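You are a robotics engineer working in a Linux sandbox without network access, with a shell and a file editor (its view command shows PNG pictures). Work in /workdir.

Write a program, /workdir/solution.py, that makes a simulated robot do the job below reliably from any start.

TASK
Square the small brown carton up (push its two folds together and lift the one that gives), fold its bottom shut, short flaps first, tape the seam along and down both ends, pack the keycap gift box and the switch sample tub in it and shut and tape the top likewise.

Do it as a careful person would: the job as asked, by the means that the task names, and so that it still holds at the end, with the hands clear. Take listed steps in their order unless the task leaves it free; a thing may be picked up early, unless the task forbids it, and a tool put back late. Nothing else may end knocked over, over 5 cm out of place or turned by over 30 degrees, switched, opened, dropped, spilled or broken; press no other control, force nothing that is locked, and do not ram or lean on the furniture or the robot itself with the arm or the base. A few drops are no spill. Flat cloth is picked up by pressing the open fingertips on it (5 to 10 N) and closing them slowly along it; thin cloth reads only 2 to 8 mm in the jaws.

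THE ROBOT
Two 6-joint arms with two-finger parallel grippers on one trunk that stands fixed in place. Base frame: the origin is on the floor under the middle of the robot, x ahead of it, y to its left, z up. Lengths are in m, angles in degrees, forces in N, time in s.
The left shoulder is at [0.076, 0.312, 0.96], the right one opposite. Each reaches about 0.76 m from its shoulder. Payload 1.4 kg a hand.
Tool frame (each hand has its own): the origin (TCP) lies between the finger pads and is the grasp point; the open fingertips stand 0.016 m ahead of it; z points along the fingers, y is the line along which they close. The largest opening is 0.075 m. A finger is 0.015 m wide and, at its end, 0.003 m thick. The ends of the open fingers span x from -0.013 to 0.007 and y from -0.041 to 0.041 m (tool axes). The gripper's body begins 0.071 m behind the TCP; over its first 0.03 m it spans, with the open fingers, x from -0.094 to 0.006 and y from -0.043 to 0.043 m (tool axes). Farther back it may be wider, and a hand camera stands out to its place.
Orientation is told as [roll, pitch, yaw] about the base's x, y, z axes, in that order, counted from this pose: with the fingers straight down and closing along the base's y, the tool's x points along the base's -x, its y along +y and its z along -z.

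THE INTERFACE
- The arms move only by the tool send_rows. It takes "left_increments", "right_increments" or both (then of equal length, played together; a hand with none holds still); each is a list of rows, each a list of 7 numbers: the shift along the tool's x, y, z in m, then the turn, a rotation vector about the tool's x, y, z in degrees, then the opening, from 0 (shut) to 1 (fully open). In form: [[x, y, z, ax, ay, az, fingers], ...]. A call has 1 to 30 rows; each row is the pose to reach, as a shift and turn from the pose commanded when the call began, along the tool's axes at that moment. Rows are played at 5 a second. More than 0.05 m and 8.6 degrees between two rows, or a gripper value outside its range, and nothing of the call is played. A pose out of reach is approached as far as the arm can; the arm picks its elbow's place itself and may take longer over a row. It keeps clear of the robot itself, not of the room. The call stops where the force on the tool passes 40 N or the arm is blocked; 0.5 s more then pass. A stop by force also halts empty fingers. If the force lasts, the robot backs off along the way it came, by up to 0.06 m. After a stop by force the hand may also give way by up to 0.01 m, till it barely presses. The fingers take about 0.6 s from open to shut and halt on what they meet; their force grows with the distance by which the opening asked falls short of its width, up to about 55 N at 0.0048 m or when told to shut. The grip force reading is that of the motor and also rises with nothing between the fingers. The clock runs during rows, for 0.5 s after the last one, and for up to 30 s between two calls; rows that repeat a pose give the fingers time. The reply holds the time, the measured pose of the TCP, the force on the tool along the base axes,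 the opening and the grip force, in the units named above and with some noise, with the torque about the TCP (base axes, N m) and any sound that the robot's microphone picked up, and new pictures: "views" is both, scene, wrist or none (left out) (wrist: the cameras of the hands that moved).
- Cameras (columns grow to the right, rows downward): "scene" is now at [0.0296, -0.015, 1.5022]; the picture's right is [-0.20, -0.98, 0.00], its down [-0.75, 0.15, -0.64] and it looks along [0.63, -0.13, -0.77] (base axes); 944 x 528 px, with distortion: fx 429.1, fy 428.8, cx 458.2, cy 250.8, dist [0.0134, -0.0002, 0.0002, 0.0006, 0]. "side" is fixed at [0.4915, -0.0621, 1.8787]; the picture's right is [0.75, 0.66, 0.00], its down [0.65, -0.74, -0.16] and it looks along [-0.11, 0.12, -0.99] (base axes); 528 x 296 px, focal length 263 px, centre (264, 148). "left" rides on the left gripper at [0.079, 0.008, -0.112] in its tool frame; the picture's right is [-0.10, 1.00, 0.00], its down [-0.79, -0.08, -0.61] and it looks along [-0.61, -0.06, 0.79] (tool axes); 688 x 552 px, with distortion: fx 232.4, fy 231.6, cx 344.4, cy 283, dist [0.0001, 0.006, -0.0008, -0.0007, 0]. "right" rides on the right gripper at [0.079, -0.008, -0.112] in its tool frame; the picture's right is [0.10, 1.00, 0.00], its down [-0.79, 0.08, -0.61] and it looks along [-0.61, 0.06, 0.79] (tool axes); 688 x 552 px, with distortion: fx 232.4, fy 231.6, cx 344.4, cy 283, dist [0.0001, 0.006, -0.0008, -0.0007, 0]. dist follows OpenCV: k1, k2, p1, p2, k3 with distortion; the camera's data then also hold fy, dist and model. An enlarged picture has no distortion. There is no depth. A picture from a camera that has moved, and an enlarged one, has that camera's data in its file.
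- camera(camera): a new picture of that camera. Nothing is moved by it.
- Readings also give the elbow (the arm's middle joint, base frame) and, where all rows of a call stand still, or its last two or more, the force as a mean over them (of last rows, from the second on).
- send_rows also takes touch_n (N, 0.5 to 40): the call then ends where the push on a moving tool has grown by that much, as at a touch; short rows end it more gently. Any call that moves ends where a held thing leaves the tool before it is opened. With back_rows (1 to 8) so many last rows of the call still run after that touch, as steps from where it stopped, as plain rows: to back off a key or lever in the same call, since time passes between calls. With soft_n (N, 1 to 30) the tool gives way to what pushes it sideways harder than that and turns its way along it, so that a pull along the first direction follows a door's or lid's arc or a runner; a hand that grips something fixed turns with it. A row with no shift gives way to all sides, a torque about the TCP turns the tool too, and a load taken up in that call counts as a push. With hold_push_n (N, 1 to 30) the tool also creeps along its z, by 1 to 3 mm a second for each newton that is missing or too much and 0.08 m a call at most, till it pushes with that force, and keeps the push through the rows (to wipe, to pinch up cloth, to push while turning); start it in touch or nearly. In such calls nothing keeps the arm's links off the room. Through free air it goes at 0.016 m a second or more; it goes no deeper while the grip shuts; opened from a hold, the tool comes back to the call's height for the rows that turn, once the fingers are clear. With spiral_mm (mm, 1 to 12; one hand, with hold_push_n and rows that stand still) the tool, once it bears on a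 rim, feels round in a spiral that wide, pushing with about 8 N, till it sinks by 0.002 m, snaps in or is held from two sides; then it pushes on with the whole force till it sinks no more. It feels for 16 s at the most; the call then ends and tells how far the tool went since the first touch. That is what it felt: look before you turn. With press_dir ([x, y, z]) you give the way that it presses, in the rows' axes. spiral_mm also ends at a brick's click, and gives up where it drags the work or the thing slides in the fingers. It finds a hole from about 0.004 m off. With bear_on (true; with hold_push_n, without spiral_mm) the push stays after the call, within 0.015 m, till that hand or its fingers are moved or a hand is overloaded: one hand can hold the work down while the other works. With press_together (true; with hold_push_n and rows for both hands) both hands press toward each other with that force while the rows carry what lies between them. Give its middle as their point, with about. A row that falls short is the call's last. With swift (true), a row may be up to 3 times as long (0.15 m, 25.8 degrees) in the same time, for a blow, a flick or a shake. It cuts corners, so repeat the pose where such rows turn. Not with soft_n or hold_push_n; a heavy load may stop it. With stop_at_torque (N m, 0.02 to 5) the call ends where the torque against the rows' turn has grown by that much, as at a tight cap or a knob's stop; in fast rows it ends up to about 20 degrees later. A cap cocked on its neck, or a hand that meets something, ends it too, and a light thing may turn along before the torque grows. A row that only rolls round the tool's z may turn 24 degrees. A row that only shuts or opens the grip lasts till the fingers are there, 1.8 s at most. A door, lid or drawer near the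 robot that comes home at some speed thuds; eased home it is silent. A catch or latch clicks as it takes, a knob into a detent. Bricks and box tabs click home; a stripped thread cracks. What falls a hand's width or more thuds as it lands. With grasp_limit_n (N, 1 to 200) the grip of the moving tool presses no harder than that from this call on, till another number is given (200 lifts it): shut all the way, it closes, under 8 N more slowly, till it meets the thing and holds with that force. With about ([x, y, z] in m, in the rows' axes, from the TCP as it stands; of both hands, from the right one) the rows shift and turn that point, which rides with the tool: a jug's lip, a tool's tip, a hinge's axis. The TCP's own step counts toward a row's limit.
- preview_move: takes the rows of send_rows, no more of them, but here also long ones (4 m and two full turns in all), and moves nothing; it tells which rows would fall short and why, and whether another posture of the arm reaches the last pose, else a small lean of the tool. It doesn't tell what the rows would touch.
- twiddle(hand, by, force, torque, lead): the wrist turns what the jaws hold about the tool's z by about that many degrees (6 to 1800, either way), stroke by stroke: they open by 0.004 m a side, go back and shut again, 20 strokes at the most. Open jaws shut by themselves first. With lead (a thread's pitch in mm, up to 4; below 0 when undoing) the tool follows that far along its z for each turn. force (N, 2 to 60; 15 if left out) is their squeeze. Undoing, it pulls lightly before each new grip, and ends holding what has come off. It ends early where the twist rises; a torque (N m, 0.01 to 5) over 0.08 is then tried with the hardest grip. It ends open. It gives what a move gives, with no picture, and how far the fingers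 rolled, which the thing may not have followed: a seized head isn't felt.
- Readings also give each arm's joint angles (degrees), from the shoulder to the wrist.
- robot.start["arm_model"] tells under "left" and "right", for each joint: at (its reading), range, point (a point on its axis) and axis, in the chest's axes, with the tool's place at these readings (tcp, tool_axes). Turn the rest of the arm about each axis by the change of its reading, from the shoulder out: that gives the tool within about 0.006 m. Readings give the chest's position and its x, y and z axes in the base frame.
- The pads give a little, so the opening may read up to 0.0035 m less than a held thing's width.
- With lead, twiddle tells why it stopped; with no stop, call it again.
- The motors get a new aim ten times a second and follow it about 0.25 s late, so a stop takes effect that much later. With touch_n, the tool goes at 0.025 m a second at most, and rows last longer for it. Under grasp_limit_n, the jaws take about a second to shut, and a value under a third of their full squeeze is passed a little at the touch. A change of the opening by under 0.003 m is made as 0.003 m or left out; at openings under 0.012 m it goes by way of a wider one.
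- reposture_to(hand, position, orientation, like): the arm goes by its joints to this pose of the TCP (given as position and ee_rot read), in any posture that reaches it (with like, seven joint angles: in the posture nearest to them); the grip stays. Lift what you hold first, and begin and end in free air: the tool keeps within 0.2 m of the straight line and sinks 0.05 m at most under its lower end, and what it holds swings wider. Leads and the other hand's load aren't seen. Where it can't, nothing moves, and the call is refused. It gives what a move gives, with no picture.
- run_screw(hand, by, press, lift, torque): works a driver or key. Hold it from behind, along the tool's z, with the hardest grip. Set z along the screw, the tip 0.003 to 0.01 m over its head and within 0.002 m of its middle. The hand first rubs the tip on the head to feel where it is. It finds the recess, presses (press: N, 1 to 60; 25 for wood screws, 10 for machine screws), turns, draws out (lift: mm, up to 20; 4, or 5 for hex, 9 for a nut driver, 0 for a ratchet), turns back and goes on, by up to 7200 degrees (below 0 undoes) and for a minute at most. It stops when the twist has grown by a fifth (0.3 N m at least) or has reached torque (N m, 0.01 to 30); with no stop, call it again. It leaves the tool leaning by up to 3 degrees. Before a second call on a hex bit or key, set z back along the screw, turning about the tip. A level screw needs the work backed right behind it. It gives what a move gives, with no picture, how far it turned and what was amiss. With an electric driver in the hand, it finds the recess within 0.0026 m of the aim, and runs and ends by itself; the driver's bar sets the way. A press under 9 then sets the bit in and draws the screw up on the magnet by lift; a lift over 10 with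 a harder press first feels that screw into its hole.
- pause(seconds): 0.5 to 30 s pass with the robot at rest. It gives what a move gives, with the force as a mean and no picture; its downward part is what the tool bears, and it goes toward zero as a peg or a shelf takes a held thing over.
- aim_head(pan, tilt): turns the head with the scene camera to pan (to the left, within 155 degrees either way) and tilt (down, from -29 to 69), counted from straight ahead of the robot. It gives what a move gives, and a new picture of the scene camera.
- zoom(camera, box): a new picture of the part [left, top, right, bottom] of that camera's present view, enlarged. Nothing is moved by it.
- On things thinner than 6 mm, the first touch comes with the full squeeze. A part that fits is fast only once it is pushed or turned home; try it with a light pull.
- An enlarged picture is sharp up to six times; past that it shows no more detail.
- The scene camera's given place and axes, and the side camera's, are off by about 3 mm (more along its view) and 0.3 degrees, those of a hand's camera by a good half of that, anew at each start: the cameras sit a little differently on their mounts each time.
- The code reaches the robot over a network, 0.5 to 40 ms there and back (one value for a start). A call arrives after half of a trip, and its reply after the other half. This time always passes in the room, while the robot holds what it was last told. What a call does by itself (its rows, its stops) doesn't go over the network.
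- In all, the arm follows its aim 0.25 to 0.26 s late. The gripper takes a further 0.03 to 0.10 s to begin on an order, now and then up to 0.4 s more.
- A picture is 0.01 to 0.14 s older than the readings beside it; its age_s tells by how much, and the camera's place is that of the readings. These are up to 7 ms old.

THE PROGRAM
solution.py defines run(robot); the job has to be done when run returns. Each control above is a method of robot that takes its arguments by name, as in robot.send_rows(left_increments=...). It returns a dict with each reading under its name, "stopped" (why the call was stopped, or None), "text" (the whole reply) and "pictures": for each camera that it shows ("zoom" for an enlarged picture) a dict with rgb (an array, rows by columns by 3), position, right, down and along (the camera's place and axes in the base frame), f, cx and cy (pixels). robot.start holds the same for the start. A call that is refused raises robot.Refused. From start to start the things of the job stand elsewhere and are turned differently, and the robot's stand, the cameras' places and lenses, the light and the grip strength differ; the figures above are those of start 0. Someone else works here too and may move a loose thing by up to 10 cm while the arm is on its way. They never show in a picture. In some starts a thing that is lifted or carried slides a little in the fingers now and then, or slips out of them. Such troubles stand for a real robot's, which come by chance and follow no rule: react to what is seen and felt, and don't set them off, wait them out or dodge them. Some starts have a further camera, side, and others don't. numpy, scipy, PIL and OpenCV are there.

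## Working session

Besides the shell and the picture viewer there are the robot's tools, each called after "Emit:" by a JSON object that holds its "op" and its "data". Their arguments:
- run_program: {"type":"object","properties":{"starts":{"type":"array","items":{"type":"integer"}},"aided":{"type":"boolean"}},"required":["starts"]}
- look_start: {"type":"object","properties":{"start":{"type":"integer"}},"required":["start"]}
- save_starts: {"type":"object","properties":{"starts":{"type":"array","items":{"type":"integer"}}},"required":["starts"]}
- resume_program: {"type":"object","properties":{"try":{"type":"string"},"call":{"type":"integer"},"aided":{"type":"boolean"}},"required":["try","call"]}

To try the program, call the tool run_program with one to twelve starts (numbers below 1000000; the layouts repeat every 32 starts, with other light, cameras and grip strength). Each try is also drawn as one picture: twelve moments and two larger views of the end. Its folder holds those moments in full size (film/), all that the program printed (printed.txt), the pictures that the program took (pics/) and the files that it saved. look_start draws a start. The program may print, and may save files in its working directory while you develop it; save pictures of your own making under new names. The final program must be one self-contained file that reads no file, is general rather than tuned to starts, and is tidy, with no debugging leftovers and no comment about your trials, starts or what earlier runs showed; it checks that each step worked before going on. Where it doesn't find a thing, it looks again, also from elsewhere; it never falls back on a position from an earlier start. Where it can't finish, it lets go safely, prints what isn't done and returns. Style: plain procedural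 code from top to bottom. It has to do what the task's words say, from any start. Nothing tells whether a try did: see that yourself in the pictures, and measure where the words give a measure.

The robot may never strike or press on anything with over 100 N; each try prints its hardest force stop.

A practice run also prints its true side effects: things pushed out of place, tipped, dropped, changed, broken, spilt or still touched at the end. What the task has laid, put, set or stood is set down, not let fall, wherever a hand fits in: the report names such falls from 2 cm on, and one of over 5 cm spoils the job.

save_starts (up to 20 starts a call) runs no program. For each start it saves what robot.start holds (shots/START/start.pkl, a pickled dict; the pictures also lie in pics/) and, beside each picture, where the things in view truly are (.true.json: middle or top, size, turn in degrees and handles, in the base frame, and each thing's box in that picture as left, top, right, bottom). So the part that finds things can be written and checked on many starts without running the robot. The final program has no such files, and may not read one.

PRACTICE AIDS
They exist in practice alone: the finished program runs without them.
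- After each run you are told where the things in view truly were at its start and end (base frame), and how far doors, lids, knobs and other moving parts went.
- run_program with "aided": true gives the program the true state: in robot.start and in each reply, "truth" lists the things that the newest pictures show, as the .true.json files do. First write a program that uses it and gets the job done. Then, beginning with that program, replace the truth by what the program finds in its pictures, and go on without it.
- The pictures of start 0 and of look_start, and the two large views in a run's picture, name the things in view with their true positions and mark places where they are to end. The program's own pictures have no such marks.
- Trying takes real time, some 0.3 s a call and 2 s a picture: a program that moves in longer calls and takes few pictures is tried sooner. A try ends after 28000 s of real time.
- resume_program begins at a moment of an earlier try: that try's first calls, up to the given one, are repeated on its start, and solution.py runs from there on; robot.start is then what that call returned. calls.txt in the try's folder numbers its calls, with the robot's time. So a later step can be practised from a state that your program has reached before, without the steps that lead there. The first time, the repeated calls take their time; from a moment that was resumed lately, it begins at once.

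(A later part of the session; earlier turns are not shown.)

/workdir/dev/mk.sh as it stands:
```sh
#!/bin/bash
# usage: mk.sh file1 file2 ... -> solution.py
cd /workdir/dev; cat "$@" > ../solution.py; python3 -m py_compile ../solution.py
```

```bash
cd /workdir; ls; ls dev; cat dev/go.sh
```

```text
__pycache__
dev
pics
runs
shots
solution.py
start0
tmp
dry.py
e1.py
e2.py
e3.py
e4.py
e5.py
e6.py
e7.py
e8.py
e9.py
geo.py
go.sh
lay.py
lib0.py
mk.sh
mont.py
off.py
res.py
s1.py
s2.py
s3.py
st1.py
st2.py
st2old.py
st2x.py
st3.py
st4.py
#!/bin/bash
# go.sh eN.py START | go.sh eN.py RUN CALL
cd /workdir/dev; ./mk.sh lib0.py $1; [ -n "$3" ] && python3 res.py $2 $3; python3 dry.py $2 $3
```

```bash
cd /workdir/dev; cat lib0.py
```

```text
import numpy as np, cv2, pickle, json, time
from scipy.spatial.transform import Rotation as Rot
np.set_printoptions(precision=4, suppress=True, linewidth=200)
R0 = np.diag([-1., 1., -1.])
HANDS = ('left', 'right')
def rotv(v): return Rot.from_rotvec(np.asarray(v, float), degrees=True).as_matrix()
def rx(a): return rotv([a,0,0])
def ry(a): return rotv([0,a,0])
def rz(a): return rotv([0,0,a])
def rpy(r,p,y): return rz(y)@ry(p)@rx(r)@R0
def to_rpy(R): return Rot.from_matrix(R@R0.T).as_euler('xyz', degrees=True)
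def logr(R): return Rot.from_matrix(R).as_rotvec(degrees=True)
def unit(v): v=np.asarray(v,float); return v/np.linalg.norm(v)
def V(*a): return np.array(a,float)
def frame(z, x):
    z=unit(z); x=np.asarray(x,float); x=unit(x-z*(x@z)); return np.column_stack([x,np.cross(z,x),z])
class G: pass
S = G()
def fk(m, q, chest=V(0,0,0.96), links=False):
    R=np.eye(3); t=np.zeros(3); pts=[]; axes=[]
    for i in range(7):
        p=np.array(m['point'][i]); a=np.array(m['axis'][i])
        pts.append(R@p+t+chest); axes.append(R@a)
        if i==2: continue
        Ri=rotv(unit(a)*(q[i]-m['at'][i]))
        t=R@(p-Ri@p)+t; R=R@Ri
    Rt=Rot.from_matrix(np.array(m['tool_axes']).T).as_matrix()
    P=R@np.array(m['tcp'])+t+chest
    if links: return P,R@Rt,np.array(pts),np.array(axes)
    return P,R@Rt
def ik(m,p,R,q0=None,it=60):
    q=np.array(m['at'] if q0 is None else q0,float); lo,hi=np.array(m['range']).T
    for k in range(it):
        P,Q,pts,ax=fk(m,q,links=True)
        e=np.r_[p-P,np.radians(logr(R@Q.T))*0.2]
        if np.linalg.norm(e)<1e-5: break
        J=np.vstack([np.cross(ax,P-pts).T,ax.T*0.2])
        d=np.degrees(J.T@np.linalg.solve(J@J.T+1e-4*np.eye(6),e))
        d*=min(1,25/max(abs(d).max(),1e-9))
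        q=np.clip(q+d,lo,hi)
    P,Q=fk(m,q)
    return q,np.linalg.norm(p-P),np.linalg.norm(logr(R@Q.T))
def init(robot):
    S.robot=robot; S.r=robot.start; S.log=[]; S.n=0
    S.model=robot.start.get('arm_model')
    S.cmd={h:meas(h) for h in HANDS}; S.open={h:min(1,S.r[h+'_opening']/0.075) for h in HANDS}
    S.truth=robot.start.get('truth')
def meas(h): return np.array(S.r[h+'_position']), rpy(*S.r[h+'_ee_rot'])
def call(name, **kw):
    t0=time.time()
    r=getattr(S.robot,name)(**kw); S.n+=1
    if 'left_position' in r: S.r=r
    if r.get('truth'): S.truth=r['truth']; KNOWN.update({t['name']:t for t in S.truth})
    S.log.append((S.n,name,kw,{k:v for k,v in r.items() if k!='pictures'},time.time()-t0))
    return r
def save(): pickle.dump(S.log,open('log.pkl','wb'))
def show(tag,h):
    p,R=meas(h); c,C=S.cmd[h]
    f=lambda v,n=0:','.join(f'{x:.{n}f}' for x in v)
    print(f"[{S.n}] {tag} {h[0]} p={f(p*1000)} d={f((p-c)*1000,1)} dR={f(logr(R@C.T))} F={f(S.r[h+'_wrist_force'])} o={S.r[h+'_opening']*1000:.1f}"+(f" STOP {S.r['stopped']}" if S.r['stopped'] else ''))
def path(a,b,step,turn,n=None):
    (p0,Q0,o0),(p1,Q1,o1)=a,b
    w=logr(Q1@Q0.T)
    n=n or max(1,int(np.ceil(max(np.linalg.norm(p1-p0)/step,np.linalg.norm(w)/turn)-1e-9)))
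    return [(p0+(p1-p0)*k/n,rotv(w*k/n)@Q0,o0+(o1-o0)*k/n) for k in range(1,n+1)]
def play(paths, **kw):
    n=max(len(v) for v in paths.values())
    paths={h:v+[v[-1]]*(n-len(v)) for h,v in paths.items()}
    for i in range(0,n,30):
        a={}
        for h,v in paths.items():
            c,C=S.cmd[h]
            a[h+'_increments']=[[*map(float,C.T@(p-c)),*map(float,logr(C.T@R)),float(np.clip(o,0,1))] for p,R,o in v[i:i+30]]
        k2=dict(kw)
        if i+30<n: k2.pop('views',None)
        r=call('send_rows',**a,**k2)
        for h,v in paths.items():
            p,R,o=v[i:i+30][-1]; S.cmd[h]=(p,R); S.open[h]=o
        if r['stopped']:
            for h in paths: S.cmd[h]=meas(h)
            break
    return r
def line(h,p=None,R=None,o=None,step=0.03,turn=7,n=None):
    c,C=S.cmd[h]
    return path((c,C,S.open[h]),(c if p is None else np.array(p,float),C if R is None else R,S.open[h] if o is None else o),step,turn,n)
def move(h,p=None,R=None,o=None,step=0.03,turn=7,n=None,hold=0,**kw):
    P=line(h,p,R,o,step,turn,n)
    return play({h:P+[P[-1]]*hold},**kw)
def thing(name):
    for t in S.truth:
        if t['name']==name: return t
    return KNOWN.get(name)
KNOWN={}
def project(pic,P):
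    P=np.asarray(P,float)-pic['position']
    x=P@pic['right']/(P@pic['along']); y=P@pic['down']/(P@pic['along'])
    if 'dist' in pic and pic['dist'] is not None:
        k1,k2,p1,p2,k3=pic['dist']; r2=x*x+y*y; g=1+k1*r2+k2*r2*r2+k3*r2**3
        x,y=x*g+2*p1*x*y+p2*(r2+2*x*x),y*g+p1*(r2+2*y*y)+2*p2*x*y
    return np.stack([pic['cx']+pic['f']*x,pic['cy']+pic.get('fy',pic['f'])*y],-1)
def ray(pic,uv):
    uv=np.asarray(uv,float); x0=(uv[...,0]-pic['cx'])/pic['f']; y0=(uv[...,1]-pic['cy'])/pic.get('fy',pic['f']); x,y=x0,y0
    if 'dist' in pic and pic['dist'] is not None:
        k1,k2,p1,p2,k3=pic['dist']
        for _ in range(8):
            r2=x*x+y*y; g=1+k1*r2+k2*r2*r2+k3*r2**3
            x,y=(x0-2*p1*x*y-p2*(r2+2*x*x))/g,(y0-p1*(r2+2*y*y)-2*p2*x*y)/g
    return x[...,None]*np.array(pic['right'])+y[...,None]*np.array(pic['down'])+np.array(pic['along'])
def onz(pic,uv,z):
    d=ray(pic,uv); p=np.array(pic['position']); return p+d*((z-p[2])/d[...,2])[...,None]
def loadpic(base):
    d=json.load(open(base+'.json')); d={k:(np.array(v) if isinstance(v,list) else v) for k,v in d.items()}
    d['rgb']=cv2.imread(base+'.png')[:,:,::-1].copy(); return d
def reach(h,P,verbose=True):
    q=np.array(S.r[h+'_joint angles']); worst=0
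    for i,(p,R,o) in enumerate(P):
        q,e,a=ik(S.model[h],p,R,q)
        if e>0.002 or a>1:
            if verbose: print('UNREACH',h,i,len(P),p,to_rpy(R).round(),q.round(),round(e,4),round(a,1))
            return False
    return True
_play=play
def play(paths,**kw):
    for h,P in paths.items(): reach(h,P)
    r=_play(paths,**kw)
    for l in [l for l in r['text'].split('\n') if 'stops so far' not in l]:
        if not any(l.startswith(k) for k in ('t:','left_','right_','chest','head pan','right joints','left joints')): print('   >>',l[:300])
    for h in paths:
        if h+' hand out of reach' in r['text']: S.cmd[h]=meas(h)
    return r
def zoom_at(cam,pic,P,half):
    u=project(pic,P); H,W=pic['rgb'].shape[:2]; hy=half*H/W
    x=np.clip(u[0],half,W-half); y=np.clip(u[1],hy,H-hy)
    return call('zoom',camera=cam,box=[float(x-half),float(y-hy),float(x+half),float(y+hy)])['pictures']['zoom']
TABLE=0.74; UP=V(0,0,1)
def tcp(tip,R): return np.array(tip)-0.016*R[:,2]
def tipof(h): p,R=meas(h); return p+0.016*R[:,2]
def status(tag=''):
    c=thing('small brown carton'); s=f"[{S.n}] {tag} C={','.join(str(round(x*1000)) for x in c['centre'])} y{c['yaw']:.0f} t{c['tilt']}" if c else tag
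    for t in sorted(S.truth,key=lambda t:t['name'].split()[::-1]):
        if 'moves' in t and (abs(t['now'])>0.5): s+=' '+''.join(w[0].upper() if i==0 else w[0] for i,w in enumerate(t['name'].split()[3:])).replace('Bbf','Kbf').replace('Btf','Ktf').replace('Bw','Kw')+f"={t['now']:.1f}"
    print(s)
def look(tag='',cam='scene'):
    r=call('camera',camera=cam); status(tag); return r['pictures'][cam]
def both(PL,PR,**kw): return play({'left':PL,'right':PR},**kw)
def chain(h,poses,step=0.03,turn=7):
    c,C=S.cmd[h]; a=(c,C,S.open[h]); P=[]
    for b in poses:
        b=(np.array(b[0],float),b[1],a[2] if len(b)<3 or b[2] is None else b[2]); P+=path(a,b,step,turn); a=b
    return P
SH={'left':V(0.06,0.3,0.96),'right':V(0.06,-0.3,0.96)}
LO=V(-148,-88,2,-88,2,-118); HI=V(173,118,175,88,178,118)
def aik(h,p,R,pts=False):
    """joint angles (6) and the least margin to a joint's end in degrees"""
    w=np.asarray(p)-0.1664*R[:,2]-0.044*R[:,0]-SH[h]
    az=np.arctan2(w[1],w[0]); A=rz(np.degrees(az)); Q=A.T@R; z=Q[:,2]
    side=np.arcsin(np.clip(z[1],-1,1)); ph=np.arctan2(-z[2],z[0])
    if ph<-2.0: ph+=2*np.pi
    a=np.hypot(w[0],w[1])-0.074*np.cos(ph)-0.02; b=w[2]+0.074*np.sin(ph)
    l1,l2=0.264,0.2522; d=np.hypot(a,b); over=max(0,d-(l1+l2-1e-4)); d=np.clip(d,0.02,l1+l2-1e-4)
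    th=np.arctan2(b,a)+np.arccos(np.clip((l1*l1+d*d-l2*l2)/(2*l1*d),-1,1))
    inner=np.degrees(np.arccos((l1*l1+l2*l2-d*d)/(2*l1*l2)))
    q2=90-np.degrees(th); q4=193.76-inner; q5=np.degrees(ph)-q2-q4+90
    B=ry(np.degrees(ph))@rz(np.degrees(side)); x=B.T@Q[:,0]; roll=np.degrees(np.arctan2(x[1],-x[2]))
    s=1 if h=='right' else -1
    q=V(s*np.degrees(az),q2,q4,q5,90-s*np.degrees(side),s*roll)
    m=min((q-LO).min(),(HI-q).min(),q4-20)-over*1000
    if not pts: return q,m
    s0=SH[h]+A@V(0.02,0,0); el=s0+A@V(l1*np.cos(th),0,l1*np.sin(th)); j5=s0+A@V(a,0,b)
    return q,m,np.array([s0,el,j5,w+SH[h]])
def reach(h,P,verbose=True):
    for i,(p,R,o) in enumerate(P):
        q,m=aik(h,p,R)
        if m<0:
            if verbose: print('UNREACH',h,i,len(P),p,to_rpy(R).round(),q.round()); raise RuntimeError('unreachable')
            return False
    return True
ROLLER=V(0.142,-0.050,0); GRIP=V(-0.075,-0.0175,-0.008); GA=25
def gunframe(d,psi):
    d=unit(d); s,c=np.sin(np.radians(psi)),np.cos(np.radians(psi))
    u=-s*d-c*UP; v=-c*d+s*UP
    return np.column_stack([u,v,np.cross(u,v)])
def gunpose(roller,Gm): return (np.array(roller)+Gm@(GRIP-ROLLER), Gm@rpy(0,-GA,0), 0)
def gunstat(tag=''):
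    g=thing('teal tape gun'); print(tag,'gun',g and (g['centre'],g['yaw'],g['tilt'],g.get('handles')), [t for t in S.truth if 'tape' in t['name'] and t['name']!='teal tape gun'])
GB=20; GRIPB=V(-0.045,-0.0175,0.0); RB=rpy(0,-GB,0)@rz(180); ROLL=V(0.036,0.009,0)
def gunpose(roller,Gm): return (np.array(roller)+Gm@(GRIPB-ROLLER), Gm@RB, 0)
def az(a): return V(np.cos(np.radians(a)),np.sin(np.radians(a)),0)
def afk(h,q):
    s=1 if h=='right' else -1
    th=np.radians(90-q[1]); fo=th-np.radians(q[2]-13.76); ph=q[1]+q[2]+q[3]-90; A=rz(s*q[0])
    w=V(0.02+0.264*np.cos(th)+0.2522*np.cos(fo),0,0.264*np.sin(th)+0.2522*np.sin(fo))+ry(ph)@V(0.074,0,0)
    B=A@ry(ph)@rz(s*(90-q[4])); ro=np.radians(s*q[5]); R=frame(B[:,0],B@V(0,np.sin(ro),-np.cos(ro)))
    return SH[h]+A@w+0.1664*R[:,2]+0.044*R[:,0],R
def jchain(h,poses,step=0.035,turn=7.5):
    c,C=S.cmd[h]; q0=aik(h,c,C)[0]; o0=S.open[h]; P=[]
    for b in poses:
        q1=aik(h,b[0],b[1])[0]; o1=o0 if len(b)<3 or b[2] is None else b[2]; n=1
        while True:
            W=[afk(h,q0+(q1-q0)*k/n) for k in range(n+1)]
            if all(np.linalg.norm(a[0]-b_[0])<=step and np.linalg.norm(logr(a[1]@b_[1].T))<=turn for a,b_ in zip(W,W[1:])): break
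            n+=1
        P+=[(p,R,o0+(o1-o0)*k/n) for k,(p,R) in enumerate(W)][1:]; q0,o0=q1,o1
    return P
def rollerof():
    p,R=meas('right'); Gm=R@RB.T; return p-Gm@(GRIPB-ROLLER)
def gshow(tag):
    p,R=meas('right'); c,C=S.cmd['right']; rc=c-C@RB.T@(GRIPB-ROLLER); r=rollerof(); f=lambda v,n=0:','.join(f'{x:.{n}f}' for x in v)
    print(f"[{S.n}] {tag} roller={f(r*1000)} d={f((r-rc)*1000,1)} dR={f(logr(R@C.T),1)} F={f(S.r['right_wrist_force'])} T={f(S.r['right_torque'],2)} o={S.r['right_opening']*1000:.1f}"+(f" STOP {S.r['stopped']}" if S.r['stopped'] else ''))
KJ=V(4.5,4,4,0.18,0.19,0.18)
def jac(h,q):
    p0,Q0=afk(h,q); J=np.zeros((6,6))
    for i in range(6):
        d=np.zeros(6); d[i]=0.01; p,R=afk(h,q+d); J[:3,i]=(p-p0)/np.radians(0.01); J[3:,i]=logr(R@Q0.T)/0.01
    return J
def loaded(h,p,R,forces):
    """pose to command so that the hand stands at p,R while exerting forces [(F,point)]"""
    q=aik(h,p,R)[0]; W=np.zeros(6)
    for F,at in forces: W+=np.r_[F,np.cross(at-p,F)]
    return afk(h,q+jac(h,q).T@W/KJ)
GUNW=3.6; GUNC=V(0.035,-0.003,0)
def gunload(roller,Gm,F=V(0,0,0)):
    p,R,_=gunpose(roller,Gm); return (*loaded('right',p,R,[(GUNW*UP,roller+Gm@(GUNC-ROLLER)),(np.array(F,float),roller)]),0)
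def gat(tag,roller,Gm):
    p,R=meas('right'); r=rollerof(); f=lambda v,n=0:','.join(f'{x:.{n}f}' for x in v)
    print(f"[{S.n}] {tag} roller={f(r*1000)} d={f((r-roller)*1000,1)} dR={f(logr(R@(Gm@RB).T),1)} F={f(S.r['right_wrist_force'])} o={S.r['right_opening']*1000:.1f}"+(f" STOP {S.r['stopped']}" if S.r['stopped'] else ''))
_init=init
def init(robot):
    _init(robot)
    KNOWN.update(globals().get('KNOWN0',{}))
    if 'RESUME' in globals(): S.cmd={h:(np.array(RESUME[h][0]),rotv(RESUME[h][1])) for h in HANDS}; S.open={h:RESUME[h][2] for h in HANDS}
def tipload(h,tip,R,F=(0,0,0),o=0):
    return (*loaded(h,tcp(tip,R),R,[(np.array(F,float),np.array(tip))]),o)
def tshow(tag,A,ex):
    s=f'[{S.n}] {tag}'
    for h in HANDS:
        t=tipof(h)-A; s+=f" {h[0]}: s={t@ex*1000:.1f} z={t[2]*1000:.1f} rpy={to_rpy(meas(h)[1]).round()} F={np.array(S.r[h+'_wrist_force'])@ex:.0f},{S.r[h+'_wrist_force'][2]:.0f}"
    print(s)
def rx(a): c,s=np.cos(np.radians(a)),np.sin(np.radians(a)); return np.array([[1,0,0],[0,c,-s],[0,s,c]])
def ry(a): c,s=np.cos(np.radians(a)),np.sin(np.radians(a)); return np.array([[c,0,s],[0,1,0],[-s,0,c]])
def rz(a): c,s=np.cos(np.radians(a)),np.sin(np.radians(a)); return np.array([[c,-s,0],[s,c,0],[0,0,1]])
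def spheres(h,p,R,o=1,load=None):
    w=0.0375*o; L=[(-0.003,s*(w+0.0015),0.014,0.002) for s in (-1,1)]
    for s in (-1,1):
        for k in (0.3,0.6,1.0):
            y=s*min(0.043,w+0.003+0.02*k); L+=[(0.006,y,0.016-0.087*k,0.0),(-0.013-0.081*k,y,0.016-0.087*k,0.0)]
        L+=[(x,s*0.035,-0.086,0.018) for x in (-0.008,-0.044,-0.08)]
    L=np.array(L+[(-0.044,0,-0.125,0.036),(0.085,0,-0.118,0.02),(0.055,0,-0.125,0.01),(0.025,0,-0.132,0.01)]+(load or [])); q,m,(sh,el,j4,j5)=aik(h,p,R,True)
    f=unit(j4-el); s=az(90+q[0]*(1 if h=='right' else -1)); bend=el+0.06*(0.238*f+0.971*np.cross(f,s)); top=np.cross(unit(j5-j4),s)
    arm=[(*j5,0.042),(*(j5+0.05*top),0.04),(*j4,0.045),(*el,0.055),(*bend,0.045)]+[(*(bend+(j4-bend)*k/6),0.04) for k in range(1,6)]+[(*(el+(sh-el)*k/6),0.042) for k in range(1,7)]
    return np.vstack([np.c_[p+L[:,:3]@R.T,L[:,3]],arm])
def boxd(P,c,Q,half):
    d=np.abs((P[:,:3]-c)@Q)-half
    return np.linalg.norm(np.maximum(d,0),axis=1)+np.minimum(d.max(1),0)-P[:,3]
def apart(P,Q): return (np.linalg.norm(P[:,None,:3]-Q[None,:,:3],axis=2)-P[:,None,3]-Q[None,:,3]).min()
S.edge=0.28; S.boxes={}; S.load={'left':None,'right':None}
def room(P,skip=()):
    B=[(V(S.edge+0.5,0,0.7),np.eye(3),V(0.5,2,0.04)),(V(S.edge+0.47,0,0.87),np.eye(3),V(0.09,2,0.135)),(V(S.edge+0.45,0,0.77),np.eye(3),V(0.105,2,0.04)),(V(0,0,0.85),np.eye(3),V(0.155,0.41,0.043)),(V(-0.042,0,1.3),np.eye(3),V(0.032,0.032,0.4))]
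    return min(boxd(P[:-3],*b).min() for b in B+[b for k,b in S.boxes.items() if k not in skip])
def other(h): return 'left' if h=='right' else 'right'
def travel(h,p,R,o=None,step=0.04,turn=8):
    o0=S.open[h]; o=o0 if o is None else o; g=other(h); O=spheres(g,*S.cmd[g],S.open[g],S.load[g])
    def clear(q): P=spheres(h,*afk(h,q),max(o,o0),S.load[h]); return min(room(P),apart(P,O)-0.02)
    qa,qb=aik(h,*S.cmd[h])[0],aik(h,p,R)[0]; ca,cb=clear(qa),clear(qb); pa=S.cmd[h][0]
    def ok(q0,q1):
        n=int(abs(q1-q0).max()/4)+2
        for k in np.linspace(0,1,n)[1:]:
            q=q0+(q1-q0)*k; t=afk(h,q)[0]
            if clear(q)<min(0.03,ca-0.003+0.15*np.linalg.norm(t-pa),cb-0.003+0.15*np.linalg.norm(t-p)): return False
        return True
    way=[qb] if ok(qa,qb) else None; rng=np.random.default_rng(0); lo,hi=LO+6,HI-6; lo[2]=26
    def near(q,k): return np.clip(q+k*(V(0,-18,4,0,0,0)+rng.normal(size=6)*V(10,12,15,15,12,8)),lo,hi)
    A,B=[qa],[qb]
    for i in range(200):
        if way: break
        a,b=near(qa,0.3+i*0.02),near(qb,0.3+i*0.02)
        if ok(qa,a):
            A.append(a); way=next(([a,x,qb] for x in B[:8] if ok(a,x)),None)
        if not way and ok(b,qb):
            B.append(b); way=next(([x,b,qb] for x in A[:8] if ok(x,b)),None)
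    if not way: raise RuntimeError(f'no way for {h} {ca} {cb}')
    P=jchain(h,[afk(h,q) for q in way],step,turn)
    return play({h:[(a,b,o0+(o-o0)*min(1,(k+1)/3)) for k,(a,b,_) in enumerate(P)]})
def boxes(carton):
    """obstacles from the true state; carton: (centre, yaw, half sizes)"""
    S.boxes['carton']=(np.array(carton[0]),rz(carton[1]),V(*carton[2]))
    for n in ('keycap gift box','switch sample tub','teal tape gun'):
        t=thing(n)
        if t: S.boxes[n]=(np.array(t['centre']),rz(t['yaw']),np.array(t['size'])/2)
def leaned(h,tip,R,spare=8):
    """R, leant away from the shoulder by as little as brings the fingertips within reach"""
    a=unit(np.cross(tip-SH[h],UP)); ok=lambda k:aik(h,tcp(tip,rotv(a*k)@R),rotv(a*k)@R)[0][2]>20+spare
    if ok(0): return R
    lo,hi=0,60
    for _ in range(8):
        k=(lo+hi)/2; lo,hi=(lo,k) if ok(k) else (k,hi)
    return rotv(a*hi)@R
```

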